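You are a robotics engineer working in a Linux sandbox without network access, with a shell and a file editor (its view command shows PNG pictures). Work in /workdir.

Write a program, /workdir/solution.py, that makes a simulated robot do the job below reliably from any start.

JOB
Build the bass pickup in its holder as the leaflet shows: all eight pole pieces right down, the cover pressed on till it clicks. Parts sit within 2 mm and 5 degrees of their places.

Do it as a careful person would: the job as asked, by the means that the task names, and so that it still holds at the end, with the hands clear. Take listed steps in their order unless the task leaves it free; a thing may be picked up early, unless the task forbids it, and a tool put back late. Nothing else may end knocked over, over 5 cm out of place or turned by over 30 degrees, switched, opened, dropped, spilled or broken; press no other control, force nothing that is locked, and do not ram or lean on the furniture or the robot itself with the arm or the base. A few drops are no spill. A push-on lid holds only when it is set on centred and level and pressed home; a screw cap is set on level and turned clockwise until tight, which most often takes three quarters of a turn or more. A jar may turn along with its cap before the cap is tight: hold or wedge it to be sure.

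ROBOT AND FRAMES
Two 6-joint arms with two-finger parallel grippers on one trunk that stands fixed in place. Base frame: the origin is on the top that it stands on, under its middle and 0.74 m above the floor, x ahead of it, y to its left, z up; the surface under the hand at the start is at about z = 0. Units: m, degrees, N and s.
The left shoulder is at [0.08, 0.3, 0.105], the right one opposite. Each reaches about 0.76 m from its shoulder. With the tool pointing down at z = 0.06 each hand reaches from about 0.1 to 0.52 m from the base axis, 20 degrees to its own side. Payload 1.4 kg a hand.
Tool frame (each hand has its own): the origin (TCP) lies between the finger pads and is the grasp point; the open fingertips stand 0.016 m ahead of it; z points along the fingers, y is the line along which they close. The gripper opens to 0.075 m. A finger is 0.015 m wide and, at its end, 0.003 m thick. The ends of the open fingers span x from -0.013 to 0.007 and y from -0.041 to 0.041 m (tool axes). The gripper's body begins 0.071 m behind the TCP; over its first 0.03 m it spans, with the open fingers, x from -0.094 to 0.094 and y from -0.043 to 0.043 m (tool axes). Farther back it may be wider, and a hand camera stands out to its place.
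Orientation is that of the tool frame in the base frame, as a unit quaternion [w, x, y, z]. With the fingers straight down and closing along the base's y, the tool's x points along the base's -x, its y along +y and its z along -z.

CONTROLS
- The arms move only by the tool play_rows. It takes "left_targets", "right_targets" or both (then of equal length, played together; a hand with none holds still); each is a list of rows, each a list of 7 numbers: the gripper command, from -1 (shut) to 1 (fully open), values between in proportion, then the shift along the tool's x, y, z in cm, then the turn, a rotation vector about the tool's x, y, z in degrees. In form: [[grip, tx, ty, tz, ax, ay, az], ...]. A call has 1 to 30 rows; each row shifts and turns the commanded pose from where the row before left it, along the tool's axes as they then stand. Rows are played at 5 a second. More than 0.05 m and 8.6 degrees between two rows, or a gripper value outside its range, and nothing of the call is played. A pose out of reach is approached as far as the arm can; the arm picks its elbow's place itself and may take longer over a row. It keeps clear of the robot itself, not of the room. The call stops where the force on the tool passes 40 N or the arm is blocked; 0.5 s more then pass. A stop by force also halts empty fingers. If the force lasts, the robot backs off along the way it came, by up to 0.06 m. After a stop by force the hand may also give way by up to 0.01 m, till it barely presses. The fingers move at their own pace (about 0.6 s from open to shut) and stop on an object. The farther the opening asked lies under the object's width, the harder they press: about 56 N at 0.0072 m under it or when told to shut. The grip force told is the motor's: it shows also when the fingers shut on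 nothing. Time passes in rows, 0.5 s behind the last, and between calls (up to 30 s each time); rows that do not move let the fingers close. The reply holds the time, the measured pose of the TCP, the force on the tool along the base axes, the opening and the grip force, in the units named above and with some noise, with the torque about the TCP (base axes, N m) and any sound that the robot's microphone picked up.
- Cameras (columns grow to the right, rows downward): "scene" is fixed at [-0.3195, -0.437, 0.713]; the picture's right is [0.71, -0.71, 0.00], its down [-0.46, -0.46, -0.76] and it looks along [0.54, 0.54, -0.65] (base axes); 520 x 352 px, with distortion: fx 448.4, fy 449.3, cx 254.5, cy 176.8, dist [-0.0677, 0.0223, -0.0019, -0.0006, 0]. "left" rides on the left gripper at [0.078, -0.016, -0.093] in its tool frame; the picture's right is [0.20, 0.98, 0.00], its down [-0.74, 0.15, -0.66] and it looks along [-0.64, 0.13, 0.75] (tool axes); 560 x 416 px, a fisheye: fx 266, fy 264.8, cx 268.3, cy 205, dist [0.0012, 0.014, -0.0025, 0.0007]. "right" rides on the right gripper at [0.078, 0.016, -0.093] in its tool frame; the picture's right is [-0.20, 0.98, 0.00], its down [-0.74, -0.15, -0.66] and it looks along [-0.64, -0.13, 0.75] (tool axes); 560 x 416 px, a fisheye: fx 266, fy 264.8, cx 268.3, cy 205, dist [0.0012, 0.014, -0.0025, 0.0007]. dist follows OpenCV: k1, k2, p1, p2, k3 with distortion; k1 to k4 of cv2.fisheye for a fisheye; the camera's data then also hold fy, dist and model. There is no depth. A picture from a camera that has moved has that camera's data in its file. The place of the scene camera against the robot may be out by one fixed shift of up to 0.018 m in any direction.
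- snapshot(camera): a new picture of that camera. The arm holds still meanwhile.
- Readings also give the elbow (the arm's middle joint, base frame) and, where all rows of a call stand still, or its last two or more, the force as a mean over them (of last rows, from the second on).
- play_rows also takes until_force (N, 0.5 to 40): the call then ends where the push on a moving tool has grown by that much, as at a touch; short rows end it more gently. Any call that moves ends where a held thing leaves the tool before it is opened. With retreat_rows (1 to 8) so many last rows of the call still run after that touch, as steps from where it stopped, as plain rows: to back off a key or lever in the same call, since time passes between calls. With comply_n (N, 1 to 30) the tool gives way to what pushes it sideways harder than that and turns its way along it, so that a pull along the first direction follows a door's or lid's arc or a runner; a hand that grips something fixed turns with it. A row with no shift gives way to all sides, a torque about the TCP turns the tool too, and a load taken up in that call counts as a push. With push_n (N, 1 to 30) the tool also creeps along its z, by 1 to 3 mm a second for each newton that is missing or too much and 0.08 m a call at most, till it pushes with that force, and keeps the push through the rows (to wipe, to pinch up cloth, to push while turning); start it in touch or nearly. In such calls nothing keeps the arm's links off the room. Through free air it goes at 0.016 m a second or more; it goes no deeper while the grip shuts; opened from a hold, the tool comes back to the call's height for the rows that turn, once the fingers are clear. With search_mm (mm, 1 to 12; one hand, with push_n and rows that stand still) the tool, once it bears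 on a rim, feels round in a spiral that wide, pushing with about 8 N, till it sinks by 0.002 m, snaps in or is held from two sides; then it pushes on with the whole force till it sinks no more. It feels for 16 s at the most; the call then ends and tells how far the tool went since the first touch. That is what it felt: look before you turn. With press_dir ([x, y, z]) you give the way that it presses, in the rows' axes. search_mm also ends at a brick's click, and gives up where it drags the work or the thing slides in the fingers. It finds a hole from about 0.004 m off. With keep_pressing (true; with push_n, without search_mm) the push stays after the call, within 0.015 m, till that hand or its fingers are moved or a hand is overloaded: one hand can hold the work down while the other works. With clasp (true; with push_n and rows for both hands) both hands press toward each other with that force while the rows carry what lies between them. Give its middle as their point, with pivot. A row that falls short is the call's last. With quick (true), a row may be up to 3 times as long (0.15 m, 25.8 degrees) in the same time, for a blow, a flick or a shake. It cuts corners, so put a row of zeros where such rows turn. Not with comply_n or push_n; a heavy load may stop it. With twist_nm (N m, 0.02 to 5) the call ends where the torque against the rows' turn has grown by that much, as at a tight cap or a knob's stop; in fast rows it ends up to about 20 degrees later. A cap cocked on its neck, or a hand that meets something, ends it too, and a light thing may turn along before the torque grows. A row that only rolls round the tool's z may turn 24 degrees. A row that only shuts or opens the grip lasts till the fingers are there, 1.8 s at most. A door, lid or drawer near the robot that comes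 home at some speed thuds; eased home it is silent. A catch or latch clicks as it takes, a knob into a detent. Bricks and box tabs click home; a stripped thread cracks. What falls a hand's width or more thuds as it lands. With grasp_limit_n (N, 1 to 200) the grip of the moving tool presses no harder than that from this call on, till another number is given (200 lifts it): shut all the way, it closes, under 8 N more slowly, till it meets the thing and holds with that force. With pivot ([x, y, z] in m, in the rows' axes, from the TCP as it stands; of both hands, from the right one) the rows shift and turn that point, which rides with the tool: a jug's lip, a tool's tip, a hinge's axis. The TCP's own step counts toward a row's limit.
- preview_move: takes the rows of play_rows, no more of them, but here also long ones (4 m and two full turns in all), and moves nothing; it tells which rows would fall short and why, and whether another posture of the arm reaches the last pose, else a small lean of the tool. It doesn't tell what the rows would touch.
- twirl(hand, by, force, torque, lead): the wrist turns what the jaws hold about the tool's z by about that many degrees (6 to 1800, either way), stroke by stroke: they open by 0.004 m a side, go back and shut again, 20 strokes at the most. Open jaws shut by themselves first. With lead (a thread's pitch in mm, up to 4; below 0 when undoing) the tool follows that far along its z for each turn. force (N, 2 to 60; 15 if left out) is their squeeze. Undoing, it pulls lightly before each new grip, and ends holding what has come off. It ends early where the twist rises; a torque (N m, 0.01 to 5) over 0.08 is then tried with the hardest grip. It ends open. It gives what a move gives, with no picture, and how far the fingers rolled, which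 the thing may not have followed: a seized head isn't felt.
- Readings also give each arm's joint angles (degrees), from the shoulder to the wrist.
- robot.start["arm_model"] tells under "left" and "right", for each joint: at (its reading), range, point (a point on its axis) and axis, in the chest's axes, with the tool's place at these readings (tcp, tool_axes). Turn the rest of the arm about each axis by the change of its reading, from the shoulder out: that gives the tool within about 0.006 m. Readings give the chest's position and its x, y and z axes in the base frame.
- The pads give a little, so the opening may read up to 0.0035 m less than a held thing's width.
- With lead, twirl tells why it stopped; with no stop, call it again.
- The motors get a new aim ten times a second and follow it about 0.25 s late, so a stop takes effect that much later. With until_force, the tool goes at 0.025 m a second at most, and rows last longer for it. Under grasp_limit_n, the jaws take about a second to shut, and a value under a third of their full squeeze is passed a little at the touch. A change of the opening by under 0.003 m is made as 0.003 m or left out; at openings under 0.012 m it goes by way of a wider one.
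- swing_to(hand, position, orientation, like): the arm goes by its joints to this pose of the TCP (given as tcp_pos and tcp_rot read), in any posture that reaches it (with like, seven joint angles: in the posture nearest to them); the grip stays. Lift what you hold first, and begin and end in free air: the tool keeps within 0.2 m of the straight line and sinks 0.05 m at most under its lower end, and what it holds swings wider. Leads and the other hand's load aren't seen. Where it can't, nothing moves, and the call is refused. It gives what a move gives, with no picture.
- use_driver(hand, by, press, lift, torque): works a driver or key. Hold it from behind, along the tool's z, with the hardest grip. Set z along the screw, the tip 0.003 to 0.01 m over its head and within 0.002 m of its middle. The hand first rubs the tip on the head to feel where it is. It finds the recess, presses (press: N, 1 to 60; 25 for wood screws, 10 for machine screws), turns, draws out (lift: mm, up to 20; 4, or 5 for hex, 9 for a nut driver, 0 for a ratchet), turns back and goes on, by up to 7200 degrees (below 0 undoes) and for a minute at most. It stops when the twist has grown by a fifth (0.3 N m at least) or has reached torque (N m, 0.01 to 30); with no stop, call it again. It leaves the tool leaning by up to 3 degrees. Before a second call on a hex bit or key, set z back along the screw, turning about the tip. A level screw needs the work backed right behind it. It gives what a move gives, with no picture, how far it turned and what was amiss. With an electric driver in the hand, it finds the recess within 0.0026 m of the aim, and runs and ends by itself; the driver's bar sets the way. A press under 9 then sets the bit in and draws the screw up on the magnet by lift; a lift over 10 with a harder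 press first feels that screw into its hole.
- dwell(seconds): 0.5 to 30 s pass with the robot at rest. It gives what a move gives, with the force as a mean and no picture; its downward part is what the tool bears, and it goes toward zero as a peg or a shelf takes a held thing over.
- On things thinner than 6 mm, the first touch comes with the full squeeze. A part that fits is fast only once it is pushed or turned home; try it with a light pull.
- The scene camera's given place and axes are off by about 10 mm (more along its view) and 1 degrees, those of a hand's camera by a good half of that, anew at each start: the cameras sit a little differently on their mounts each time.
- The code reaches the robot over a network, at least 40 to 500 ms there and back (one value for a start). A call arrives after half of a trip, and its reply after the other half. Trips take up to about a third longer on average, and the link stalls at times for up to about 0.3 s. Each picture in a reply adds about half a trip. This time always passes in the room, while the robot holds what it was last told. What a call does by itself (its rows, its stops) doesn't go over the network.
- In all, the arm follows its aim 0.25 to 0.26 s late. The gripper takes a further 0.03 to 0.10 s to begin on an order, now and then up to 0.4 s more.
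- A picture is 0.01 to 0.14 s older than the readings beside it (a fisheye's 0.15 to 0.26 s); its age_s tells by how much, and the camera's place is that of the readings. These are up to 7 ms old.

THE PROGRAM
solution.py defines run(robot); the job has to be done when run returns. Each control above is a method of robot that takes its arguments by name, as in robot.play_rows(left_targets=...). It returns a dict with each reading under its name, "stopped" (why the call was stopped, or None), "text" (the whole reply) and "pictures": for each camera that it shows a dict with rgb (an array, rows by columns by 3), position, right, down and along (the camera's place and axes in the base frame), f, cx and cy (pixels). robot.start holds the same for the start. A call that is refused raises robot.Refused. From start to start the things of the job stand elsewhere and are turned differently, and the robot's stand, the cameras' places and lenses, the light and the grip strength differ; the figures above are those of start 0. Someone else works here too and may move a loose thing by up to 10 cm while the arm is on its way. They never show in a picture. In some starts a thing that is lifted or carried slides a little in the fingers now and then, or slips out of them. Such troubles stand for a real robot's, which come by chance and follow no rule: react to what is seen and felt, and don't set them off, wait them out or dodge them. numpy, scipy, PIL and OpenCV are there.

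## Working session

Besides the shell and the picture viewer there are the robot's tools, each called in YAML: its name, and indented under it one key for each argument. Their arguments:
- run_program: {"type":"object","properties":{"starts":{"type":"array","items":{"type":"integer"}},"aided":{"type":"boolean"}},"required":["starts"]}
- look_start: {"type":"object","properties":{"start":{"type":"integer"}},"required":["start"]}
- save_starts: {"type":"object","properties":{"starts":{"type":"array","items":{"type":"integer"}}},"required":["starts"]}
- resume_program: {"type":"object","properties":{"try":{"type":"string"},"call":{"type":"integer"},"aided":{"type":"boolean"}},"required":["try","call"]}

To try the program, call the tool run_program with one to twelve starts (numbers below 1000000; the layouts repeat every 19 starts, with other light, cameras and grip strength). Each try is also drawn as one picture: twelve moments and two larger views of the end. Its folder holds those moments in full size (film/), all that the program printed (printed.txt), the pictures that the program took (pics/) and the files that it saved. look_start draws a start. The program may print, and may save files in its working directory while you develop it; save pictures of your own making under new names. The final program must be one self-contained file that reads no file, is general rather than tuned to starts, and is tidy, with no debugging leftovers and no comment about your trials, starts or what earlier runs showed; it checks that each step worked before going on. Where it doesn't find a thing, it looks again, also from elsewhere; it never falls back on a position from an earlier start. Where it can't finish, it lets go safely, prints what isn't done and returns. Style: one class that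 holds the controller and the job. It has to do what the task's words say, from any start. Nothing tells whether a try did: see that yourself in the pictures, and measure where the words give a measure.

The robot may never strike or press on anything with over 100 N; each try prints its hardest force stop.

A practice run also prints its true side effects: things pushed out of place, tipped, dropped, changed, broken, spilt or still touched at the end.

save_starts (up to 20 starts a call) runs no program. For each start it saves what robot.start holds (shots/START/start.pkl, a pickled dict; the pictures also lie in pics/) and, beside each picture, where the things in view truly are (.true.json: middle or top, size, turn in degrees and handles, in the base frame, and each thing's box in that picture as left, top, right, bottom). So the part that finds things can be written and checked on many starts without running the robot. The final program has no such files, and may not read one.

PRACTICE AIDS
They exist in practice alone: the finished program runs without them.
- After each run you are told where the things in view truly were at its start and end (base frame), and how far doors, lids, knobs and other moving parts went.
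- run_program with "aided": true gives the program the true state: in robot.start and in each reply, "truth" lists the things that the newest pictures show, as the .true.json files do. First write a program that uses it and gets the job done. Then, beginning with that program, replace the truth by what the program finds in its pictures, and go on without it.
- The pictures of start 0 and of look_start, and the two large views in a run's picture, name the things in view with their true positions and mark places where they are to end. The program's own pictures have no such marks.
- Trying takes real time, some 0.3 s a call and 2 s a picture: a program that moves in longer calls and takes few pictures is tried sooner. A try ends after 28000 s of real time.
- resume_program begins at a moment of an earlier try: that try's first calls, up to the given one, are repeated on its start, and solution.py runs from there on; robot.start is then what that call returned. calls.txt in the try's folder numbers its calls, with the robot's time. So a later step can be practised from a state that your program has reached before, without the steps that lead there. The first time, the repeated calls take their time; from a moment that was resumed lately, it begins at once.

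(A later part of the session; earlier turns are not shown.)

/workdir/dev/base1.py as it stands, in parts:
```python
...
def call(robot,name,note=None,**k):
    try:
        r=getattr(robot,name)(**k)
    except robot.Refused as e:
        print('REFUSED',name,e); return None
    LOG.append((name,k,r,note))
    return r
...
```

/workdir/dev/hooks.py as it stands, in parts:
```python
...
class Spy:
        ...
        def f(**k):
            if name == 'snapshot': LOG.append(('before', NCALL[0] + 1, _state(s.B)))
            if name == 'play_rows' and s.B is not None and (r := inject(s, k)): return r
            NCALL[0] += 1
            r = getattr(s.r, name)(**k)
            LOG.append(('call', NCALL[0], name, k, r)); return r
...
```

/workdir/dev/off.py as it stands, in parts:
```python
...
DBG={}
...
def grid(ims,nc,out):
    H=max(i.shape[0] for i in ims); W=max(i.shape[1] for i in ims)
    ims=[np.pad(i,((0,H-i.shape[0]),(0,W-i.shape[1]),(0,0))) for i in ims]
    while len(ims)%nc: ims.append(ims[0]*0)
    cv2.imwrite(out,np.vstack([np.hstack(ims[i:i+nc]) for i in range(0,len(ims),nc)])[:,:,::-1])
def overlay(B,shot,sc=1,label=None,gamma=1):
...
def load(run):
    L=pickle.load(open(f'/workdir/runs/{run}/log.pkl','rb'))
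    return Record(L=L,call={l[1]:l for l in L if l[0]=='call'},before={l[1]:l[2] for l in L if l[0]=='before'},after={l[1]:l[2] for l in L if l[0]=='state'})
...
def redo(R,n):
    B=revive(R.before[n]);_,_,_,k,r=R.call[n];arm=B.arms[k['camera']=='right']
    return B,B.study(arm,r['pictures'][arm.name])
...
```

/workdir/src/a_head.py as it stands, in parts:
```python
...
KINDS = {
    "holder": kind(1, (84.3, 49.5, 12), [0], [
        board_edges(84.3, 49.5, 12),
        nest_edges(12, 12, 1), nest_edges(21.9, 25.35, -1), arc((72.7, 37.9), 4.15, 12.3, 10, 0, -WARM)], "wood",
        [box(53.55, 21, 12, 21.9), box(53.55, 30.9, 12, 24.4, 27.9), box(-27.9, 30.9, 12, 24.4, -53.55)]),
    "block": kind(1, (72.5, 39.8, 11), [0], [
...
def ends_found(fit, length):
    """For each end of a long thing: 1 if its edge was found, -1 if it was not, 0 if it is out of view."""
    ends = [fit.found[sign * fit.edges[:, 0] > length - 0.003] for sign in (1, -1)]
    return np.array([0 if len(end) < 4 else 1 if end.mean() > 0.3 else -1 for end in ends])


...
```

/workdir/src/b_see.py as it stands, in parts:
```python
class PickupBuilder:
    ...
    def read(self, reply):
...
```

```bash
cd /workdir; sed -n 301,600p src/b_see.py
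```

```text
                    self.track(shot, thing, pose, prior)

    def track(self, shot, thing, pose, prior):
        edges = self.visible_edges(shot, thing.name, pose, thing)[0]
        fit = fit_edges(shot, pose, edges, 2 * prior)
        if fit.match < 0.6 and not thing.seat:
            wider = fit_edges(shot, pose, edges, 2 * prior + np.diag(spread((1, 1, 0.5), (0.5, 0.5, 1)) ** 2))
            fit = wider if wider.match > fit.match + 0.05 else fit
        surprising = surprise(pose, prior, fit) > 16
        fit.surprise = surprise(pose, prior, fit)  #D
        dbg('track', self, shot, thing, fit)
        if thing.seat or thing.name == "holder":
            if fit.match > (0.8 if surprising else 0.5):
                if surprising and not thing.seat:
                    self.cov[shot.arm.slots[DRIFT], shot.arm.slots[DRIFT]] += (2 * DRIFT_SIZE) ** 2
                self.accept(shot, thing, fit)
            return
        # Steel hardly stands out in the hand's shadow; a weak match will do if it lies where it is expected.
        enough = 0.6 if surprising or np.linalg.norm(fit.pose[:3, 3] - pose[:3, 3]) > 0.002 else 0.36
        shifted_lengthwise = thing.name != "pole" and ends_found(fit, thing.kind.size[0]).min() < 0
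        if fit.match > enough and not shifted_lengthwise:
            if surprising:
                self.loosen(thing, spread((10, 10, 0), (0, 0, 5)))
            self.accept(shot, thing, fit)
        elif fit.match < 0.36:
            shot.absent.add(id(thing))

    def track_fallen(self, shot, thing, pose, prior):
        edges = self.visible_edges(shot, thing.name, pose, thing)[0]
        edges[:, COLOUR] = ANY
        fit = fit_edges(shot, pose, edges, prior)
        fit.surprise = surprise(pose, prior, fit)  #D
        dbg('say', 'fallen fit', fit.match, fit.surprise, to_twist(inverse(pose) @ fit.pose) / spread(1, 1))
        if fit.match > 0.6 and surprise(pose, prior, fit) < 16:
            self.accept(shot, thing, fit)

    def slides(self, thing):
        """The twists of a held part as it slides a millimetre forward or down, or swings by a degree about the pinch."""
        pinch = moved(inverse(self.own_pose(thing)), PINCH)
        return np.array([spread((1, 0, 0), 0), spread((0, 0, -1), 0), np.r_[np.cross(pinch, (0, 1, 0)), 0, 1, 0] * DEG])

    def slide_doubt(self, thing, amounts):
        twists = self.slides(thing) * np.array(amounts)[:, None]
        return twists.T @ twists

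    def allow_slide(self, thing, amounts):
        self.cov[np.ix_(thing.slots, thing.slots)] += self.slide_doubt(thing, amounts)

    def track_held(self, shot, thing, pose, prior):
        """A held part lies in the hand's shadow, so its colours are not relied on, and it may have slid or swung."""
        def fit_from(start, doubt):
            edges = self.visible_edges(shot, thing.name, start, thing)[0]
            edges[:, COLOUR] = ANY
            return fit_edges(shot, start, edges, doubt) if len(edges) > 5 else Record(match=0)
        fit, swing = fit_from(pose, 2 * prior), 1.5 if thing.name == "pole" else 10
        slid = fit.match > 0.8 and surprise(pose, prior, fit) > 12
        if fit.match < 0.85:
            doubt = prior + self.slide_doubt(thing, (0.7, 1, min(swing, 2)))
            slides = [(0, drop, angle) for drop in (0, 2.5, 5, 7.5) for angle in (0, -4, 4, -8, 8) if abs(angle) < swing]
            best = max((fit_from(pose @ from_twist(slide @ self.slides(thing)), doubt) for slide in slides), key=lambda other: other.match)
            dbg('held', self, thing, fit, best, pose)
            if best.match > max(fit.match + 0.15, 0.5):
                fit, slid = best, True
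        if slid:
            dbg('say', 'slide allowed', thing.name, surprise(pose, prior, fit), to_twist(inverse(pose) @ fit.pose) / spread(1, 1))
            self.allow_slide(thing, (1, 10, swing))
        if fit.match > 0.36:
            fit.surprise = surprise(pose, prior, fit)  #D
            dbg('track', self, shot, thing, fit)
            self.accept(shot, thing, fit)

    def accept(self, shot, thing, fit):
        self.fuse(*self.view_model(shot.arm, thing), fit)
        shot.fits[id(thing)], shot.camera = fit, self.camera(shot.arm)

    def detect(self, shot, name):
        """Searches the whole picture for things of a kind; yields their fits."""
        if name == "pole":
            yield from self.detect_poles(shot)
            return
        sort, cell = KINDS[name], 0.0025
        for rest in sort.rests:
            points, tint, seen = self.top_view(shot, shot.tint, rest + sort.size[2], cell, 0.28)
            image = ((2 * colour_map(tint, sort.colour) - 1) * seen).astype(np.float32)
            yaws = np.arange(0, 180, 7.5) * DEG
            answers = np.array([cv2.filter2D(image, -1, footprint_kernel(name, yaw, cell), borderType=cv2.BORDER_CONSTANT)
                                for yaw in yaws])
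            best = answers.max(0)
            for _ in range(sort.count + 2):
                i, j = np.unravel_index(best.argmax(), best.shape)
                if best[i, j] < 0.9:
                    break
                guess = level(*points[i, j, :2], rest, yaws[answers[:, i, j].argmax()])
                score = best[i, j]  #D
                best[np.linalg.norm(points - points[i, j], axis=2) < 0.02 + sort.size[1]] = 0
                fit = self.verify(shot, name, guess)
                dbg('detect', self, shot, name, guess, score, fit)
                if fit and fit.match > 0.7 and ends_found(fit, sort.size[0]).sum() >= (1 if sort.colour == "wood" else 2):
                    fit.rest = rest
                    yield fit

    def detect_poles(self, shot):
        """A standing pole's top is redder than the table, and bluer than the block."""
        cell, guesses, camera = 0.00125, [], self.camera(shot.arm)
        points, tint, seen = self.top_view(shot, shot.tint, 0.021, cell, 0.22)
        contrast = disc_contrast(1.5 * tint[..., 0] - 0.5 * tint[..., 2], cell)[0]
        on_table = disc_contrast(tint[..., 0] - tint[..., 2], cell)[1] < 0.3
        peaks = (contrast == cv2.dilate(contrast, np.ones((11, 11)))) & (contrast > 0.1) & on_table & seen
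        guesses += [frame((x, y, 0)) for x, y, _ in points[peaks][np.argsort(-contrast[peaks])][:20]]
        for block in self.named("block"):
            if id(block) in shot.fits:
                points, tint, seen = self.top_view(shot, shot.tint, 0.025, cell, 0.22)
                contrast = disc_contrast(tint[..., 2], cell)[0] * seen
                for hole in moved(self.pose(block), BLOCK_HOLES):
                    near = np.linalg.norm(points[..., :2] - hole[:2], axis=2) < 0.003
                    if near.any() and contrast[near].max() > 0.15:
                        guesses.append(frame(hole))
        for guess in guesses:
            if np.linalg.norm(guess[:3, 3] - camera[:3, 3]) < POLE_RANGE and self.on_work_area(guess[:3, 3]):
                fit = self.verify(shot, "pole", guess)
                dbg('detect', self, shot, "pole", guess, 0, fit)
                if fit and fit.match > 0.6:
                    fit.rest = guess[2, 3]
                    yield fit

    def on_work_area(self, point):
        return (0.02 < point[0] < 0.56 and abs(point[1]) < 0.56 and np.hypot(*point[:2]) > 0.055
                and all(np.linalg.norm(point[:2] - arm.base[:2]) > 0.05 for arm in self.arms))

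    def note_searched(self, shot):
        """Collects the places where even a pole would have been seen."""
        seen = np.linalg.norm(MIDDLE - self.camera(shot.arm)[:3, 3], axis=2) < POLE_RANGE
        for height in (0, KINDS["pole"].size[2]):
            seen &= self.sample(shot, shot.clear, MIDDLE + (0, 0, height))[1]
        self.searched |= cv2.erode(seen.astype(np.uint8), np.ones((3, 3))) > 0

    def note_leaflet(self, shot):
        """Collects the places where the table lies bare, and those where it ends against pale paper."""
        tint, seen = self.sample(shot, shot.tint, GROUND)
        seen &= np.linalg.norm(GROUND - self.camera(shot.arm)[:3, 3], axis=2) < 0.38
        warmth, lightness = tint[..., 0] - tint[..., 2], tint.mean(-1)
        table, paper = seen & (warmth < 0.22), seen & (warmth > 0.22) & (warmth < 0.8) & (lightness > -0.35)
        for thing in self.things:
            paper &= (abs(moved(inverse(self.pose(thing)), GROUND)[..., :2]) > thing.kind.size[:2] + 0.015).any(2)
        self.bare_table |= table & (warmth < 0.12) & (abs(lightness) < 0.4)
        self.paper_border[2:-1] |= table[:-3] & table[1:-2] & paper[2:-1] & paper[3:]
        self.leaflet = self.find_leaflet()

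    def find_leaflet(self):
        """The leaflet's foot is the longest straight border; gives its middle, facing away, and half its length.

        Where its ends were not seen, it is taken to be as long as it may be."""
        depths, bins = np.arange(0.33, 0.66, 0.002), np.arange(-0.6, 0.6, 0.006)

        def tally(cells, yaw):
            return np.histogram2d(*(GROUND[cells] @ turn(2, yaw)).T[:2], (depths, bins))[0]
        best = (0,)
        for yaw in np.arange(-30, 30.1) * DEG:
            counts = tally(self.paper_border, yaw)
            lines = counts[:-2] + counts[1:-1] + counts[2:] > 0
            row = lines.sum(1).argmax()
            if lines[row].sum() > best[0]:
                best = lines[row].sum(), yaw, row, lines[row]
        if best[0] < 18:
            return None
        _, yaw, row, border = best
        bare_behind = tally(self.bare_table, yaw)[row + 5:row + 17].sum(0) > 5
        merit = np.convolve(np.where(bare_behind, -1, border), np.ones(round(LEAFLET_LENGTH / 0.006)), "valid")
        first, last = bins[np.flatnonzero(merit >= merit.max() - 2)[[0, -1]]]
        middle = level(0, 0, 0, yaw) @ frame((depths[row], (first + last + LEAFLET_LENGTH) / 2, 0))
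        return middle, (last - first + LEAFLET_LENGTH) / 2

    def verify(self, shot, name, guess):
        """Fits a model near a guessed pose; None if that place is taken or mostly out of view."""
        for thing in self.things:
            inside = abs(moved(inverse(self.pose(thing)), guess[:3, 3])[:2]) < thing.kind.size[:2] + 0.003
            in_block = thing.name == "block" and name == "pole" and guess[2, 3] > 0.002
            if inside.all() and not thing.arm and not in_block and (id(thing) in shot.fits or thing.seat is not None):
                return None
        doubt = spread((4, 4, 3), (2, 2, 5)) if not shot.fits else spread((4, 4, 1), (0.5, 0.5, 5))
        if name == "pole":
            doubt = np.minimum(doubt, spread((1, 1, 3), (2, 2, 0.1)))
        best = None
        for shift in (0,) if name == "pole" else (0, 0.007, -0.007, 0.014, -0.014):
            pose = inverse(self.camera(shot.arm)) @ guess @ frame((shift, 0, 0))
            for scale in (1, 0.5):
                edges, share = self.visible_edges(shot, name, pose)
                if share < 0.6:
                    return best
                fit = fit_edges(shot, pose, edges, np.diag(doubt * scale) ** 2)
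                pose = fit.pose
            if not best or fit.match > best.match:
                best = fit
            if best.match > 0.93 or best.match < 0.3:
                break
        return best

    def take_in(self, shot, name, fit):
        """Ties a find to the known thing that it agrees with, or else enters it as new."""
        unseen = [thing for thing in self.things
                  if thing.name == name and id(thing) not in shot.fits and not thing.arm and thing.seat is None]
        for thing in unseen:
            pose, prior = self.expect(shot.arm, thing)
            if pose[:3, 0] @ fit.pose[:3, 0] < 0:
                flip = np.array([-1, -1, 1, -1, -1, 1])
                fit.pose = fit.pose @ level(0, 0, 0, np.pi)
                fit.information, fit.pull = fit.information * np.outer(flip, flip), fit.pull * flip
            if name == "holder" or surprise(pose, prior + np.diag(spread(1.5, 1.5) ** 2), fit) < 16:
                break
        else:
            pose = self.camera(shot.arm) @ fit.pose
            if name != "pole" and len(self.named(name)) >= KINDS[name].count:
                if not unseen:
                    return
                gone = min(unseen, key=lambda thing: np.linalg.norm(self.pose(thing)[:3, 3] - pose[:3, 3]))
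                self.things = [thing for thing in self.things if thing is not gone]
            thing = self.add_thing(name, level(*pose[:2, 3], fit.rest, 0 if name == "pole" else yaw_of(pose)))
        self.accept(shot, thing, fit)
        self.track_all(shot)

    def solids(self, spared=()):
        """Pose and bounds of each box that fills the plate's rest or a thing on the table, and whether it stands for a cylinder."""
        boxes = [] if self.rest is None else [(self.rest, np.array([REST_SIZE * (-1, -1, 0), REST_SIZE]), False)]
        for thing in self.things:
            if not thing.arm and not any(thing is other for other in spared):
                pose, size = self.own_pose(thing), thing.kind.size
                boxes += [(pose, bounds, thing.name == "pole") for bounds in [np.array([size * (-1, -1, 0), size]), *thing.kind.boxes]]
        return boxes

    def relief(self, ground):
        """Height of what stands on some points of the table."""
        heights = np.zeros(ground.shape[:-1])
        for pose, bounds, _ in self.solids():
            local = moved(inverse(pose), ground)[..., :2]
            inside = ((local > bounds[0, :2] + MM) & (local < bounds[1, :2] - MM)).all(-1)
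            heights[inside] = heights[inside].clip(pose[2, 3] + bounds[1, 2])
        return heights

    def explained(self, shot):
        """Mask of the known things' edges, and of the known poles as a whole."""
        mask = np.zeros_like(shot.clear)
        for thing in self.things:
            pose = inverse(shot.camera) @ self.pose(thing)
            if thing.name == "pole":
                pixels = project(shot.lens, moved(pose, body_points("pole")))
                cv2.fillConvexPoly(mask, cv2.convexHull(pixels.round().astype(np.int32)), 255)
            else:
                edges = self.visible_edges(shot, thing.name, pose, thing)[0]
                strokes = edges[:, None, POINT] + edges[:, None, TANGENT] * [[-2 * MM], [2 * MM]]
                cv2.polylines(mask, project(shot.lens, moved(pose, strokes)).round().astype(np.int32), False, 255)
        return cv2.dilate(mask, np.ones((3, 3), np.uint8))

    def find_fallen(self, shots, name, place):
        """The pose of a part that lies anyhow near a place; None if none is made out."""
        random, edges, cell = np.random.default_rng(0), tumbled_edges(name), 0.002
        ground = np.dstack([*np.mgrid[-80:80, -80:80] * cell, np.zeros((160, 160))]) + (*place[:2], 0)
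        heights, off_limits = self.relief(ground), self.fixture_distance(ground.reshape(-1, 3)) < 0.005
        heights[off_limits.reshape(heights.shape)] = 1
        corners = np.mgrid[-0.9:0.9:7j, -0.9:0.9:3j, -0.5:0.5:2j].reshape(3, -1).T * KINDS[name].size

        def resting_height(middles, axes):
            offsets = corners @ axes.transpose(0, 2, 1)
            cells = ((middles[:, None] + offsets - ground[0, 0]) / cell).round().astype(int).clip(0, len(heights) - 1)
            return (heights[cells[..., 0], cells[..., 1]] - offsets[..., 2]).max(1)

        def rate(middles, axes, blur):
            met, seen, alike, inner = sum(tally_guesses(shot, edges, 0.6 * corners[::3], middles, axes, blur) for shot in shots)
            hovering = abs(middles[:, 2] - resting_height(middles, axes) - 0.002)
            return ((met + 0.1 * len(edges)) / (seen + 0.25 * len(edges))
                    - 0.25 * ramp(alike / (inner + 1), 0.5, 0) - ramp(hovering, 0.006, 0.03))
        votes = np.zeros((2, *heights.shape))
        for shot in shots:
            shot.distances = edge_distances(shot.rgb, self.explained(shot))
            shot.likeness = colour_map(shot.tint, "brass" if name == "coil" else KINDS[name].colour)
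            for lift in (0.005, 0.015):
                likeness, seen = self.sample(shot, shot.likeness, ground + (heights + lift)[..., None] * (0, 0, 1))
                votes += seen * likeness, seen
        nearness = np.exp(-0.5 * (np.linalg.norm(ground[..., :2] - place[:2], axis=2) / 0.08) ** 2)
        likeness = (votes[0] / votes[1].clip(1) + 0.01) ** 2 * nearness
        middles, axes = first_guesses(random, name, ground.reshape(-1, 3), likeness.ravel() * ~off_limits)
        middles[:, 2] = resting_height(middles, axes) + abs(middles[:, 2])
        pose, rating = breed(random, name, rate, middles, axes)
        dbg('fallen', self, name, pose, rating)
        pose[2, 3] = max(pose[2, 3], resting_height(pose[None, :3, 3], pose[None, :3, :3])[0])
        return pose @ frame(KINDS[name].size * (0, 0, -0.5)) if rating > (0.52 if name == "pole" else 0.66) else None
```

```bash
cd /workdir; sed -n 314,372p src/a_head.py; echo ------; cat src/c_move.py | sed -n 1,300p
```

```text
LEANS = np.array([5, 10, 0, 15, -5, 20, -10, 25, -16, 30, -22, 35, -28, -34]) * DEG
RESCUE_LEANS = np.array([0, 10, -10, 20, -20, 30, -30, 38, -38]) * DEG
RESCUE_LINES = np.array([-8, -6, -4, -2.5, -0.7]) * MM      # heights of the fingertips over a fallen part's middle
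STEEPEST = np.array([38, 12]) * DEG      # how far a hand can lean over the table, and how much more to its side
RECOVERIES = 10
PINCH = np.array([0, 0, 0.012])      # the point between the pads that a part is held at
FINGERTIP = np.array([0, 0, 0.016])
NEST_FLOOR, ROW, PITCH = 0.0219, 0.012, 0.019
# The robot's own mast and the stands of its arms: each has a place, heights and the radii there.
COLUMNS = [((0, 0), (0.065, 0.075, 0.125, 0.135), (0.05, 0.035, 0.035, 0.02)),
           *[((0.06, y), (0.06, 0.08, 0.13, 0.15, 0.17), (0.048, 0.062, 0.062, 0.05, 0)) for y in (0.3, -0.3)]]
REST_SIZE = np.array([0.06, 0.02, 0.018])

# Views of the left hand, mirrored for the right one: x, y, z, then yaw and lean in degrees.
SURVEY = [(0.33, 0.29, 0.12, 0, 0), (0.24, 0.25, 0.14, -90, 0), (0.17, 0.10, 0.12, -100, 0), (0.32, 0.06, 0.12, -45, 10)]
MORE_VIEWS = [(0.38, 0.17, 0.11, -20, 10), (0.38, 0.38, 0.11, 30, 10), (0.24, 0.43, 0.12, 60, 0), (0.26, 0.16, 0.11, 10, 0),
              (0.25, 0.02, 0.11, -110, 5), (0.35, 0.22, 0.11, -110, 0)]


def lookout(side, x, y, z, yaw, lean):
    return hand_pose((x, y * side, z), yaw * DEG * side, lean * DEG)


def opening_for(width):
    """How wide the fingers go round a part."""
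    return min(FULL_OPENING, 1.15 * width + 0.0135)


def grip_pose(line, lean):
    """The tool's pose in the frame of a part, with its fingertips at the height line."""
    tips = 0.004 * np.cos(lean) + max(0.007 * np.sin(lean), -0.0045 * np.sin(lean))
    return hand_pose((0, 0, line + tips), 0, lean) @ frame(-PINCH)


def ways_across(name, pose):
    """Upright frames in a fallen part's middle whose y axis runs across it, each with the part's width there."""
    size = KINDS[name].size
    first = np.arctan2(pose[2, 1], pose[2, 0]) if name == "pole" else 0
    ways = [(pose[:3, :3] @ turn(2, first + spin)[:, 1], 2 * size[1]) for spin in HANDLING[name].turns[::2] if spin < 3.1]
    for across, width in ways + [(pose[:3, 2], size[2])] * (name == "coil"):
        if abs(across[2]) < (0.3 if name == "pole" else 0.71):
            along = np.cross(across, (0, 0, 1)) / np.hypot(*across[:2])
            yield frame(moved(pose, size * (0, 0, 0.5)), np.c_[along, across, np.cross(along, across)]), width


def overlean(grip):
    """By how much a hand with this grip would lean too far if the part stood upright."""
    return max(0, np.arccos(min(1, abs(grip[2, 2]))) - STEEPEST[0] - STEEPEST[1] * abs(grip[2, 1]))


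def righted(name, grip, hand):
    """The pose, on the table, in which a gripped part comes nearest to upright; hand holds points in the tool frame."""
    if grip[2, 2] > 0:
        flip = frame(KINDS[name].size * (0, 0, 1), turn(0, np.pi))
        return righted(name, flip @ grip, hand) @ flip
    axis = np.cross((0, 0, 1), grip[:3, 2])
    pose = from_twist(np.r_[0, 0, 0, overlean(grip) * axis / (np.linalg.norm(axis) + 1e-9)])
    return raised(pose, -min(moved(pose, body_points(name))[:, 2].min(), moved(pose @ grip, hand)[:, 2].min() - 0.0002))

------

    # ------------------------------------------------------------ moving

    def readings_for(self, arm, pose):
        """The joint readings at which the tool truly has this pose; None if it is out of reach."""
        palm = from_twist(self.state[arm.slots[PALM]])
        joints = backward(arm.base, inverse(self.foot(arm, self.state)) @ pose @ inverse(palm))
        return None if joints is None else joints - self.joint_error(arm, self.state, np.zeros(6), arm.load)

    def tool_at(self, arm, joints):
        """Where the tool would truly be at other readings."""
        joints = joints + self.joint_error(arm, self.state, arm.flank, arm.load)
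        return self.foot(arm, self.state) @ forward(arm.base, joints) @ from_twist(self.state[arm.slots[PALM]])

    def swing(self, arm, joints):
        """Sets the commanded pose outright; the rows are reckoned from it."""
        pose = pose_to_ask(arm.base, joints)
        position, rotation = pose[:3, 3].round(4), Rotation.from_matrix(pose[:3, :3]).as_quat().round(4)
        reply = self.robot.swing_to(hand=arm.name, position=position.tolist(), orientation=np.roll(rotation, 1).tolist())
        arm.command, arm.aim = joints.copy(), frame(position, Rotation.from_quat(rotation).as_matrix())
        self.read(reply)

    def play(self, arm, commands, rest=0, **options):
        """Leads the joints' commands through the given ones, then rests for some rows."""
        rows = []
        for command in commands:
            whole = to_twist(inverse(arm.aim) @ pose_to_ask(arm.base, command))
            count = 1 + int(max(np.linalg.norm(whole[:3]) / 0.04, np.linalg.norm(whole[3:]) / (7.5 * DEG),
                                abs(command - arm.command).max() / (9 * DEG)))
            for joints in np.linspace(arm.command, command, count + 1)[1:]:
                # The robot takes two decimals of a row; what is cut off goes into the next one.
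                rows.append((to_twist(inverse(arm.aim) @ pose_to_ask(arm.base, joints)) / ROW_UNITS).round(2))
                arm.aim = arm.aim @ from_twist(rows[-1] * ROW_UNITS)
            arm.command = command.copy()
        rows = [[float(arm.grip), *row.tolist()] for row in rows + [np.zeros(6)] * rest]
        for first in range(0, len(rows), 30):
            reply = self.robot.play_rows(**{arm.name + "_targets": rows[first:first + 30]}, **options)
            self.read(reply)
            self.heard += reply["text"]
            dbg('played', self, arm, reply)
            cut_short = reply["stopped"] or "short" in reply["text"]
            if cut_short:
                self.regain(arm)
            if arm.held and not self.has_hold(arm):
                self.lose(arm.held)
                raise InterruptedError("a part slipped out of the fingers")
            if cut_short:
                raise InterruptedError("a move was cut short")

    def regain(self, arm):
        """After a move that was cut short the commanded pose is unknown; backs off till it can be set anew."""
        for _ in range(4):
            try:
                return self.swing(arm, arm.joints)
            except self.robot.Refused:
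                pose = forward(arm.base, arm.joints)
                away = np.r_[pose[:2, 3] / np.linalg.norm(pose[:2, 3]), 1] @ pose[:3, :3]
                self.read(self.robot.play_rows(**{arm.name + "_targets": [[float(arm.grip), *away.tolist(), 0, 0, 0]]}))
        raise RuntimeError(f"the {arm.name} arm is stuck")

    @staticmethod
    def has_hold(arm):
        return -0.004 < arm.opening - arm.width < 0.002

    @staticmethod
    def trail(arm, direction, joints=None):
        """How far the commands have to lead joints that move in these directions; the shoulder's friction grows with its load."""
        load = arm.load if joints is None else gravity_load(arm.base, joints)
        return np.where(direction < 0, -arm.friction[1], arm.friction[0]) * np.where(SHOULDER, 0.45 + 0.15 * abs(load), 1)

    @staticmethod
    def holding(arm):
        """Commands that keep the joints where they are."""
        return arm.joints + np.where(arm.flank < 0, -HOLD, HOLD)

    def land(self, arm, commands, target, direction):
        """Plays commands, lets the joints come to rest, takes the strain off and learns how far they trailed."""
        flank = np.where(commands[-1] < target, -1, 1)
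        self.play(arm, [*commands, commands[-1], commands[-1], target + HOLD * flank])
        dbg('landed', self, arm, target)
        if abs(target - arm.joints).max() > 2.5 * DEG:
            self.regain(arm)
            raise InterruptedError("an arm was held off its course")
        lag = ((target - arm.joints) * direction).clip(-0.3 * DEG, 0.3 * DEG)
        arm.friction += 0.35 * lag * np.array([direction > 0, direction < 0])
        arm.friction = arm.friction.clip(0.6 * FRICTION, 1.5 * FRICTION)

    def glide(self, arm, path):
        """Follows a path of joint readings and slows down at its end."""
        path = np.array([arm.joints, *path])
        way = np.r_[0, np.cumsum(abs(np.diff(path, axis=0)).max(1) + 1e-9)]
        slow = way[-1] - np.array([4.5, 2.2, 0.9, 0.3, 0]) * DEG
        marks = np.r_[way[1:][way[1:] < slow[0] - DEG], slow[slow > 0]]
        path = np.array([np.interp(np.r_[0, marks], way, angles) for angles in path.T]).T
        lead, commands = arm.command - arm.joints, []
        for last, joints in zip(path, path[1:]):
            lead = np.where(abs(joints - last) > 0.02 * DEG, self.trail(arm, joints - last, joints), lead)
            if not commands:
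                commands.append(last + 0.8 * lead)
            commands.append(joints + lead)
        ending = path[-1] - path[-5:][0]
        self.land(arm, commands, path[-1], np.sign(lead) * (ending * np.sign(lead) > 0.8 * DEG))

    def go_to(self, arm, joints):
        """A short, nearly straight move that ends with the shoulder going down."""
        count = 1 + int(np.linalg.norm(forward(arm.base, joints)[:3, 3] - forward(arm.base, arm.joints)[:3, 3]) / 0.012)
        path = np.linspace(arm.joints, joints, count + 1)[1:]
        if joints[1] - arm.joints[1] < SHOULDER_STEP:
            path = np.vstack([path, joints])
            path[:-1, 1] = min(joints[1], arm.joints[1]) - SHOULDER_STEP
        self.glide(arm, path)

    def set_grip(self, arm, opening, **options):
        arm.grip = np.clip(2 * opening / FULL_OPENING - 1, -1, 1)
        self.play(arm, [], 1, **options)

    def lifted(self, arm, joints, height):
        """The posture with the tool at least that high; the hand leans outward where it has to."""
        pose = forward(arm.base, joints)
        if pose[2, 3] >= height:
            return joints
        for lean in np.arange(0, 40, 2) * DEG:
            tip = turn(2, joints[0]) @ turn(1, -lean) @ turn(2, -joints[0])
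            higher = backward(arm.base, frame((*pose[:2, 3], height), tip @ pose[:3, :3]))
            if joint_margin(higher) > min(3.5 * DEG, joint_margin(joints) - DEG):
                return higher
        return joints

    def above(self, arm, pose, height):
        return self.lifted(arm, self.readings_for(arm, pose), pose[2, 3] + height)

    def upright_path(self, arm, joints, height):
        """From a posture straight up to a height."""
        start = forward(arm.base, joints)[2, 3]
        return [self.lifted(arm, joints, z) for z in np.linspace(start, max(start, height), 2 + int(max(0, height - start) / 0.02))]

    def level_path(self, arm, stations):
        path = []
        for a, b in zip(stations, stations[1:]):
            count = 1 + int(max(abs(b - a).max() / (7 * DEG), abs(b - a)[:3].max() / (5 * DEG)))
            path += [self.lifted(arm, joints, TRAVEL_HEIGHT) for joints in np.linspace(a, b, count + 1)[1:]]
        return path

    def travel(self, arm, goal):
        """Takes an arm to the readings goal, after the other one has made way."""
        other = self.arms[arm.side > 0]
        if not other.parked:
            self.park(other)
        arm.parked = False
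        self.cross(arm, goal)

    def cross(self, arm, goal):
        """Up, across and down, drawing the arm in where the way is not clear."""
        up, down = self.upright_path(arm, arm.joints, TRAVEL_HEIGHT), self.upright_path(arm, goal, TRAVEL_HEIGHT)[::-1]
        points, best = self.arm_points(arm, arm.opening, arm.held), (-np.inf,)
        for radius in (None, 0.32, 0.24):
            stations = [up[-1], down[0]]
            if radius:
                drawn_in = backward(arm.base, hand_pose(arm.base + (radius, 0, 0), 0, 10 * DEG))
                stations[1:1] = [np.r_[joints[0], drawn_in[1:5], joints[5]] for joints in stations]
            path = self.level_path(arm, stations)
            room = min([self.room(moved(self.tool_at(arm, joints), points), [arm.held]) for joints in path[:-1]], default=1)
            if room > best[0]:
                best = room, path
            if room > 0.012:
                break
        dbg('cross', self, arm, best[0], radius)
        self.glide(arm, up[1:] + best[1] + down[1:])

    def park(self, arm):
        self.cross(arm, backward(arm.base, hand_pose((0.24, 0.41 * arm.side, 0.125), 30 * DEG * arm.side)))
        arm.parked = True

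    def arm_points(self, arm, opening, held=None):
        points = hand_points(arm.side, opening)
        return np.vstack([points, moved(self.own_pose(held), body_points(held.name))]) if held else points

    def fixture_distance(self, points):
        """How far some points are from the robot and the leaflet."""
        gaps = robot_distance(points) - 0.003
        if not self.leaflet:
            return gaps
        pose, half = self.leaflet
        sheet = np.array([(0, -half, 0), (0.2, half, LEAFLET_HEIGHT / np.cos(LEAFLET_LEAN))])
        return np.minimum(gaps, box_distance(moved(inverse(pose @ frame(axes=turn(1, LEAFLET_LEAN))), points), sheet) - 0.005)

    def room(self, points, spared=()):
        """Least distance of some points from the robot, the leaflet and the things."""
        gap, low = self.fixture_distance(points).min(), points[points[:, 2] < 0.075]
        for pose, bounds, is_round in self.solids(spared) if len(low) else ():
            local = moved(inverse(pose), low)
            if is_round:
                local = np.c_[np.hypot(local[:, 0], local[:, 1]), np.zeros(len(low)), local[:, 2]]
            gap = min(gap, box_distance(local, bounds).min())
        return gap

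    # ------------------------------------------------------------ fine moves
    # A joint jumps as it breaks loose, so small corrections are made with a run-up, by the few
    # joints that serve best.  The last millimetres downward are left to the shoulder alone.

    def over(self, arm, goal, gap):
        """Readings from which the shoulder, going down by gap, brings the tool to goal."""
        joints = self.readings_for(arm, goal)
        if joint_margin(joints) < DEG:
            raise InterruptedError("a place is out of reach")
        reach = np.linalg.norm(goal[:2, 3] - arm.base[:2] - 0.02 * turn(2, joints[0])[:2, 0])
        return joints - SHOULDER * min(gap / reach, SHOULDER_SWEEP)

    def height_over(self, arm, goal, point):
        return moved(self.tool(arm), point)[2] - moved(goal, point)[2]

    def on_arrival(self, arm, goal, point):
        """Readings at which the shoulder has brought a point of the tool to its height, and the miss there."""
        joints = arm.joints.copy()
        for _ in range(3):
            pose = self.tool_at(arm, joints)
            miss = np.r_[moved(goal, point) - moved(pose, point), to_twist(goal @ inverse(pose))[3:]]
            motion = jacobian(arm.base, joints)
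            motion[:3] += np.cross(motion[3:].T, pose[:3, :3] @ point).T
            joints[1] += miss[2] / motion[2, 1]
        return joints, miss, motion

    def settle(self, arm, goal, point, tolerance, gap):
        """Lines the tool up at least gap over goal, till point and turn miss by about tolerance; gives the miss in tolerances."""
        for attempt in range(7):
            if self.height_over(arm, goal, point) < gap:
                self.rise(arm, gap + 0.003 - self.height_over(arm, goal, point))
            _, miss, motion = self.on_arrival(arm, goal, point)
            dbg('settle', self, arm, attempt, miss, self.height_over(arm, goal, point))
            miss, motion = miss / tolerance, motion / tolerance[:, None]
            size = np.linalg.norm(miss)
            if size < 1 + 0.1 * attempt or attempt == 6:
                return size
            options = []
            free = [0, 2, 3, 4, 5] if arm.flank[2] > 0 or size > 6 or attempt > 1 else [0, 3, 4, 5]
            for chosen in (list(some) for count in range(1, 6) for some in combinations(free, count)):
                step = np.zeros(6)
                step[chosen + [1]] = np.linalg.lstsq(motion[:, chosen + [1]], miss, rcond=None)[0]
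                step[1] = 0
                scatter = np.sum((motion[[0, 1, 3, 4, 5]][:, chosen] * SCATTER[chosen]) ** 2)
                left = miss - motion @ step
                options.append((np.sum(np.delete(left - motion[:, 1] * left[2] / motion[2, 1], 2) ** 2) + scatter, step))
            self.nudge(arm, min(options, key=lambda option: option[0])[1])

    def nudge(self, arm, step):
        """Turns some joints by a small step, arriving on the flank that they are on."""
        moving, target, hold, flank = step != 0, arm.joints + step, self.holding(arm), np.where(arm.flank < 0, -1, 1)
        back, start = moving & (step * flank < 0.7 * RUN_UP), target - RUN_UP * flank
        commands = [np.where(back, start + self.trail(arm, -flank), hold)] * 2 if back.any() else []
        commands += [np.where(moving, np.where(back, start, arm.joints) + 0.5 * self.trail(arm, flank), hold),
                     np.where(moving, target + self.trail(arm, flank), hold)]
        self.land(arm, commands, target, flank * moving)
        dbg('nudge', self, arm, step, target, flank)

    def shoulder_path(self, arm, angle):
        """Commands that take the shoulder alone to an angle."""
        lead = self.trail(arm, SHOULDER * (angle - arm.joints[1]))[1]
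        count = 2 + int(abs(angle - arm.joints[1]) / ((0.7 if lead > 0 else 1.3) * DEG))
        return [np.where(SHOULDER, command, self.holding(arm)) for command in np.linspace(arm.joints[1] + 0.8 * lead, angle + lead, count)]

    def turn_shoulder(self, arm, angle):
        target = np.where(SHOULDER, angle, arm.joints)
        self.land(arm, self.shoulder_path(arm, angle), target, np.sign(target - arm.joints))

    def lower(self, arm, goal, point, tolerance):
        """Goes down to goal by the shoulder; tells whether it got there."""
        beyond = 0
        for attempt in range(5):
            if attempt:
                self.rise(arm, 0)
            self.turn_shoulder(arm, self.on_arrival(arm, raised(goal, -beyond), point)[0][1])
            height = self.height_over(arm, goal, point)
            dbg('say', '     lower', height * 1000)
            if abs(height) < tolerance + 0.0002 * attempt:
                return True
            if height > 0.0035 and attempt:
                break
            beyond += 0.4 * np.clip(height, -0.002, 0.002)
        return False

    def touch(self, arm, goal, point):
        """Goes down by the shoulder till the tool bears lightly at goal."""
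        self.play(arm, self.shoulder_path(arm, self.on_arrival(arm, raised(goal, -0.003), point)[0][1]), 1)

    def rise(self, arm, height):
        self.turn_shoulder(arm, arm.joints[1] - max(SHOULDER_STEP, -height / jacobian(arm.base, arm.joints)[2, 1]))

    def press(self, arm, point, force, travel=0.0):
        """Pushes straight down through a point of the tool, by leading each joint as far as its load asks."""
        motion = jacobian(arm.base, arm.joints)
        motion[:3] += np.cross(motion[3:].T, forward(arm.base, arm.joints)[:3, :3] @ point).T
        descent = np.linalg.solve(motion, (0, 0, -1.0, 0, 0, 0))
        start = arm.joints + 0.8 * self.trail(arm, descent) * abs(np.tanh(descent / 0.5))
        end = start + descent * travel - motion[2] * force / STIFFNESS
        self.play(arm, np.linspace(start, end, 2 + int(force / 4 + travel / 0.004)), 2)

    def ease(self, arm):
        """Takes the push off."""
        self.play(arm, np.linspace(arm.command, self.holding(arm), 3)[1:])
```

```bash
cd /workdir; cat dev/off.py; cat dev/hooks.py; cat tmp/x6.py; cat dev/show.py
```

```text
import pickle,sys,time,json,glob
DBG={}
def dbg(tag,*a):
    if tag in DBG: DBG[tag](*a)
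exec(compile(''.join(open(f'/workdir/src/{f}.py').read() for f in ('a_head','b_see','c_move','d_job')),'src','exec'))
np.set_printoptions(precision=2,suppress=True,linewidth=190)
def runname(st): return f'007_start{st}' if st<10 else f'008_start{st}'
def grid(ims,nc,out):
    H=max(i.shape[0] for i in ims); W=max(i.shape[1] for i in ims)
    ims=[np.pad(i,((0,H-i.shape[0]),(0,W-i.shape[1]),(0,0))) for i in ims]
    while len(ims)%nc: ims.append(ims[0]*0)
    cv2.imwrite(out,np.vstack([np.hstack(ims[i:i+nc]) for i in range(0,len(ims),nc)])[:,:,::-1])
def overlay(B,shot,sc=1,label=None,gamma=1):
    im=cv2.resize(np.ascontiguousarray((255*(shot.rgb/255)**gamma).astype(np.uint8)[::-1,::-1]),None,fx=sc,fy=sc,interpolation=cv2.INTER_CUBIC)
    for t in B.things:
        if t.arm not in (None,shot.arm): continue
        T=inverse(B.camera(shot.arm))@B.pose(t)
        if T[2,3]<0.02: continue
        e=B.visible_edges(shot,t.name,T,t)[0];col=(0,255,0) if id(t) in shot.fits else (255,0,0)
        for u in project(shot.lens,moved(T,e[:,POINT])):
            c=(int((559.5-u[0])*sc),int((415.5-u[1])*sc))
            if sc>1.5: cv2.circle(im,c,1,col,-1)
            elif 0<=c[0]<im.shape[1] and 0<=c[1]<im.shape[0]: im[c[1],c[0]]=col
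    if label is not None: cv2.putText(im,str(label),(5,18),0,0.6,(255,255,0),2)
    return im
def replay(st,each=None):
    L=pickle.load(open(f'/workdir/runs/{runname(st)}/log.pkl','rb'));start=pickle.load(open(f'/workdir/shots/{st}/start.pkl','rb'))
    B=PickupBuilder(Record(start=start));truth={};k_=0
    for n,k,r,note in L:
        for t in (r.get('truth') or []): truth[(t['name'],tuple(t['centre']))]=t
        if n=='snapshot':
            arm=B.arms[k['camera']=='right'];arm.command=note[2]
            shot=B.study(arm,r['pictures'][arm.name])
            if each: each(B,shot,k_)
            k_+=1
        else: B.read(r)
    return B,list(truth.values())
def fitcrop(s,f,half=70,sc=3,label=None,pose=None):
    pose=f.pose if pose is None else pose
    found,nn,stg,_=find_edges(s,pose,f.edges,1.5);px=project(s.lens,moved(pose,f.edges[:,POINT]));ok=(abs(((found-px)*nn).sum(1))<0.7)*ramp(stg,.75,2.25)>.5
    c=px.mean(0).astype(int);im=np.pad(s.rgb.astype(np.uint8),((300,300),(300,300),(0,0)))[c[1]+300-half:c[1]+300+half,c[0]+300-half:c[0]+300+half]
    im=cv2.resize(im,None,fx=sc,fy=sc,interpolation=cv2.INTER_CUBIC)
    for u,o in zip(px,ok): cv2.circle(im,tuple(int(a) for a in (u-c+half+.5)*sc),1,(0,255,0) if o else (255,0,0),-1)
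    im=im[::-1,::-1].copy()
    if label: cv2.putText(im,label,(3,14),0,0.5,(255,255,255),1)
    return im
def load(run):
    L=pickle.load(open(f'/workdir/runs/{run}/log.pkl','rb'))
    return Record(L=L,call={l[1]:l for l in L if l[0]=='call'},before={l[1]:l[2] for l in L if l[0]=='before'},after={l[1]:l[2] for l in L if l[0]=='state'})
def revive(blob):
    B=PickupBuilder.__new__(PickupBuilder);B.__dict__.update(pickle.loads(blob))
    for t in B.things: t.kind=KINDS[t.name];t.__dict__.setdefault('fallen',False)
    B.__dict__.setdefault('losses',{n:[] for n in KINDS})
    for a in B.arms: a.__dict__.setdefault('width',2*a.held.kind.size[1] if a.held else 0)
    if not hasattr(B,'bare_table'): B.bare_table,B.paper_border=np.zeros((2,*GROUND.shape[:2]),bool)
    if not hasattr(B,'searched'): B.searched=np.zeros(MIDDLE.shape[:2],bool)
    return B
def redo(R,n):
    B=revive(R.before[n]);_,_,_,k,r=R.call[n];arm=B.arms[k['camera']=='right']
    return B,B.study(arm,r['pictures'][arm.name])
def zoom(im,sc,box): return im[int(box[1]*sc):int(box[3]*sc),int(box[0]*sc):int(box[2]*sc)]


# ======== development hooks
import pickle, time, traceback, os
np.set_printoptions(precision=2, suppress=True, linewidth=200)
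LOG, TXT, NCALL = [], [], [0]
def say(*a):
    TXT.append('%3d ' % NCALL[0] + ' '.join(('%.3f' % x if isinstance(x, (float, np.floating)) else str(x)) for x in a))
def _played(B, arm, r):
    for l in r['text'].split('\n'):
        if not l.startswith(('left_', 'right_', 'time_s', 'chest', 'left joints allow', 'right joints allow')): say('   >>', l[:300])
    if r['stopped']: say('   STOP', r['stopped'])
def _state(B):
    return pickle.dumps({k: v for k, v in B.__dict__.items() if k != 'robot'})
def _checkpoint(B):
    open('cp_%d.pkl' % NCALL[0], 'wb').write(_state(B)); say('CHECKPOINT')
_tr = []
def _study(B, s, lost):
    tr = LOG[-1][4].get('truth') or []
    for t in B.things:
        if t.arm or (t.seat and t is B.__dict__.get('_last')):
            P = B.pose(t); c = [u for u in tr if t.name[:4] in u['name'] and 'rest' not in u['name'] and 'block' not in u['name']]
            c = min(c, key=lambda u: np.linalg.norm(u['centre'][:2] - P[:2, 3])) if c else None
            if t.arm: B._last = t
            if c: _tr.append('[T-E %s tilt %s/%.1f]' % ((np.r_[c['centre'][:2], c['foot_top_z'][1]] - np.r_[moved(P, t.kind.size * (0, 0, .5))[:2], P[2, 3] + (0.01 if t.name == 'plate' else t.kind.size[2])]) * 1000, c['tilt'], np.arccos(min(1, P[2, 2])) / DEG))
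    say('   look', s.arm.name, ' '.join(_tr), ('LOST ' + str([t.name for t in lost])) if lost else ''); _tr.clear()
    LOG.append(('state', NCALL[0], _state(B)))
def _fallen(B, name, P, rating):
    tr = [u for l in LOG if l[0] == 'call' and l[1] > NCALL[0] - 9 for u in l[4].get('truth') or [] if name[-4:] in u['name'] and 'rest' not in u['name'] and 'block' not in u['name']]
    u = min(tr[::-1], key=lambda u: np.linalg.norm(u['centre'] - P[:3, 3])) if tr else None
    say('FALLEN', name, rating, P[:3, 3] * 1000, 'tilt %.0f' % (np.arccos(abs(P[2, 2])) / DEG), u and 'err %s true tilt %s' % ((P[:3, 3] - u['centre']) * 1000, u['tilt']))
DBG = dict(fallen=_fallen, say=say, played=_played, checkpoint=_checkpoint, study=_study,
    track=lambda B, s, t, f: (t.arm or t.seat or f.match < 0.55 or f.surprise > 12) and _tr.append('%s%s:%.2f/%.0f' % ('*' if t.arm else '+' if t.seat else '', t.name[:3], f.match, f.surprise)),
    held=lambda B, t, f, b, p: b.match > f.match + 0.08 and _tr.append('SLID%s %.2f>%.2f %s' % ('!' if b.match > max(f.match + 0.15, 0.5) else '?', f.match, b.match, (to_twist(inverse(p) @ b.pose) / spread(1, 1))[[0, 2, 4]])),
    settle=lambda B, a, k, m, h: say('     settle', k, m / spread(1, 1), 'h %.1f' % (h * 1000)),
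    nudge=lambda B, a, step, target, flank: say('       nudge', step / DEG, 'err', (a.joints - target) * flank / DEG),
    landed=lambda B, a, t: abs(t - a.joints).max() > 1.5 * DEG and say('   LANDED OFF', (a.joints - t) / DEG),
    cross=lambda B, a, room, rad: (room < 0.012 or rad) and say('   cross room', room, rad))
def dbg(tag, *a):
    if tag in DBG: DBG[tag](*a)
INJECT = dict(chance={}, due=None, held=None, rng=None)
def inject(s, k):
    key = [x for x in k if x.endswith('_targets')][0]; arm = s.B.arms[key[0] == 'r']; I = INJECT
    if not I['chance'] or not arm.held or I.get('busy'): return None
    if I['rng'] is None: I['rng'] = np.random.default_rng(int(s.start['left_tcp_pos'][0] * 1e4) + NCALL[0] + I.get('seed', 0))
    if I['held'] is not arm.held:
        I['held'] = arm.held; ch = I['chance'].get(arm.held.name, 0); ch = ch(s.B) if callable(ch) else ch
        I['due'] = I['rng'].integers(6, 52) if I['rng'].random() < ch else None
    if I['due'] is None: return None
    rows = k[key]
    if I['due'] >= len(rows): I['due'] -= len(rows); return None
    rows = [list(r) for r in rows[:I['due'] + 2]]; g = 2 * (arm.width + 0.006) / FULL_OPENING - 1
    for r in rows[I['due']:]: r[0] = g
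    I['due'] = None; I['busy'] = True; I['held'] = None
    s.play_rows(**{key: rows + [[g] + [0] * 6] * 2}); r = dict(s.play_rows(**{key: [[-1] + [0] * 6]})); I['busy'] = False
    r['stopped'] = 'injected slip'; say('INJECTED', arm.held.name); return r
class Spy:
    def __init__(s, robot): s.r = robot; s.start = robot.start; s.Refused = robot.Refused; s.B = None
    def __getattr__(s, name):
        def f(**k):
            if name == 'snapshot': LOG.append(('before', NCALL[0] + 1, _state(s.B)))
            if name == 'play_rows' and s.B is not None and (r := inject(s, k)): return r
            NCALL[0] += 1
            r = getattr(s.r, name)(**k)
            LOG.append(('call', NCALL[0], name, k, r)); return r
        return f
def run(robot):
    spy = Spy(robot); t0 = time.time()
    try:
        resumed = RESUME and robot.start.get('time_s', 1) > 0.5
        if resumed:
            B = PickupBuilder.__new__(PickupBuilder); B.__dict__.update(pickle.load(open(RESUME, 'rb'))); B.robot = spy
            NCALL[0] = int(RESUME.split('_')[-1][:-4])
            for t in B.things: t.kind = KINDS[t.name]
            B.__dict__.setdefault('last_place', np.array([0.3, 0, 0])); B.__dict__.setdefault('rest', None)
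            B.__dict__.setdefault('losses', {n: [] for n in KINDS}); B.__dict__.setdefault('recoveries', 0); [t.__dict__.setdefault('fallen', False) for t in B.things]; B.__dict__.setdefault('failed_grips', []); B.__dict__.setdefault('searched', np.ones(MIDDLE.shape[:2], bool))
            for a in B.arms:
                if a.friction.ndim == 1: a.friction = FRICTION.copy(); B.swing(a, a.joints)
        else:
            LOG.append(('start', 0, robot.start)); B = PickupBuilder(spy)
        spy.B = B
        eval(ENTRY if resumed or not RESUME else "B.work()")
    except Exception:
        say(traceback.format_exc()); print(traceback.format_exc()[-600:])
    finally:
        say('real', time.time() - t0, 'cpu', time.process_time(), 'pics', sum(l[0] == 'before' for l in LOG))
        open('log.txt', 'w').write('\n'.join(TXT) + '\n'); pickle.dump(LOG, open('log.pkl', 'wb'))
def experiment(B):
    n=lambda: sum('INJECTED' in l for l in TXT)
    INJECT['chance']={k:(lambda B,p=p: p*(n()<3)) for k,p in dict(plate=0.35,coil=0.3,pole=0.15,cover=0.5).items()}
    B.work()
# show.py run calls [scale] [box] [raw]
exec(open('/workdir/dev/off.py').read())
R=load(sys.argv[1]);ns=[int(a) for a in sys.argv[2].split(',')];sc=float(sys.argv[3]) if len(sys.argv)>3 else 1
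box=[int(a) for a in sys.argv[4].split(',')] if len(sys.argv)>4 and sys.argv[4]!='-' else (0,0,560,416);ims=[]
for n in ns:
    B,s=redo(R,n)
    if 'raw' in sys.argv: B.things=[]
    im=zoom(overlay(B,s,sc,gamma=0.8),sc,box).copy();cv2.putText(im,str(n),(5,18),0,0.6,(255,255,0),2);ims.append(im)
grid(ims,max(1,min(len(ims),1700//ims[0].shape[1])),'/workdir/tmp/a.png');print('ok')
```

```bash
cd /workdir; cat > tmp/k1.py <<'E'
exec(open('/workdir/dev/off.py').read())
run=sys.argv[1];R=load(run);name=sys.argv[2]
def det(B,s,n,g,score,f):
    if n==name: print('    ',g[:3,3]*1000,'score %.2f'%score,f and ('%.2f'%f.match,ends_found(f,KINDS[n].size[0])))
DBG['detect']=det
ims=[]
for n in sorted(R.before)[:int(sys.argv[3])]:
    print(n,R.call[n][3]);B,s=redo(R,n);ims.append(overlay(B,s,1,n,0.8))
grid(ims[:6],3,'/workdir/tmp/a.png')
E
python3 tmp/k1.py 030_start3 plate 12; grep -n "LOST\|survey\|GIVE" runs/030_start3/log.txt
```

```text
4 {'camera': 'right'}
6 {'camera': 'right'}
     [284.75 -26.41  18.  ] score 1.16 None
     [287.25  -3.91   0.  ] score 1.17 None
8 {'camera': 'right'}
     [290.2  -33.28  18.  ] score 1.10 None
     [297.7   26.72  18.  ] score 1.06 None
     [292.7  -23.28   0.  ] score 1.20 None
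     [-79.8  -53.28   0.  ] score 1.08 ('0.51', array([ 1, -1]))
     [ -77.3  -105.78    0.  ] score 1.04 ('0.11', array([-1, -1]))
10 {'camera': 'right'}
     [308.34 143.88  18.  ] score 1.49 None
     [285.84  -8.62  18.  ] score 1.13 None
     [283.34  53.88  18.  ] score 1.08 None
     [315.84 166.38   0.  ] score 1.62 None
     [303.34 -23.62   0.  ] score 1.19 None
     [293.34  73.88   0.  ] score 1.18 None
13 {'camera': 'left'}
     [303.09  60.87  18.  ] score 1.07 None
     [308.09 288.37  18.  ] score 1.02 None
     [520.59  63.37  18.  ] score 0.99 ('0.13', array([ 0, -1]))
     [313.09 288.37   0.  ] score 1.12 None
     [305.59  58.37   0.  ] score 1.07 None
     [560.59 233.37   0.  ] score 0.97 ('0.38', array([1, 1]))
15 {'camera': 'left'}
     [282.84  18.66  18.  ] score 1.25 ('0.52', array([-1,  1]))
     [307.84 288.66  18.  ] score 1.04 None
     [282.84  66.16  18.  ] score 0.98 ('0.21', array([-1, -1]))
     [312.84 283.66   0.  ] score 1.13 None
     [285.34  41.16   0.  ] score 1.12 None
     [440.34 213.66   0.  ] score 1.06 None
17 {'camera': 'left'}
     [279.28  70.81  18.  ] score 1.19 None
     [296.78  -9.19  18.  ] score 1.12 None
     [304.28 158.31  18.  ] score 0.97 None
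     [294.28  63.31   0.  ] score 1.26 None
     [301.78 -31.69   0.  ] score 1.21 None
     [-78.22  60.81   0.  ] score 1.14 ('0.08', array([-1, -1]))
19 {'camera': 'left'}
     [283.47   6.73  18.  ] score 1.11 None
     [303.47  66.73  18.  ] score 1.08 None
     [515.97 221.73  18.  ] score 1.06 ('0.29', array([ 1, -1]))
     [305.97  64.23   0.  ] score 1.22 None
     [290.97 -30.77   0.  ] score 1.19 None
     [443.47 224.23   0.  ] score 1.14 None
21 {'camera': 'left'}
     [284.85   8.54  18.  ] score 1.06 None
     [284.85  63.54  18.  ] score 0.96 None
     [289.85 -28.96   0.  ] score 1.15 None
     [289.85  63.54   0.  ] score 1.13 None
24 {'camera': 'right'}
     [283.3   -5.53  18.  ] score 1.10 None
     [303.3   36.97  18.  ] score 1.00 None
     [515.8  216.97  18.  ] score 0.97 ('0.18', array([-1, -1]))
     [290.8  -23.03   0.  ] score 1.15 None
     [310.8   49.47   0.  ] score 1.05 None
27 {'camera': 'left'}
     [283.72   7.32  18.  ] score 1.12 None
     [303.72  67.32  18.  ] score 1.08 None
     [516.22 222.32  18.  ] score 1.06 ('0.29', array([ 1, -1]))
     [306.22  64.82   0.  ] score 1.21 None
     [291.22 -30.18   0.  ] score 1.18 None
     [441.22 222.32   0.  ] score 1.12 None
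29 {'camera': 'left'}
     [278.75  71.07  18.  ] score 1.20 None
     [296.25  -8.93  18.  ] score 1.12 None
     [303.75 158.57  18.  ] score 0.97 None
     [293.75  63.57   0.  ] score 1.26 None
     [301.25 -31.43   0.  ] score 1.22 None
     [-78.75  61.07   0.  ] score 1.15 ('0.09', array([-1, -1]))
9: 19 survey ['cover', 'block', 'pole', 'pole', 'holder', 'pole', 'pole', 'pole', 'coil', 'coil', 'pole', 'pole', 'pole']
31: 62 GIVE UP no plate was found within reach
```

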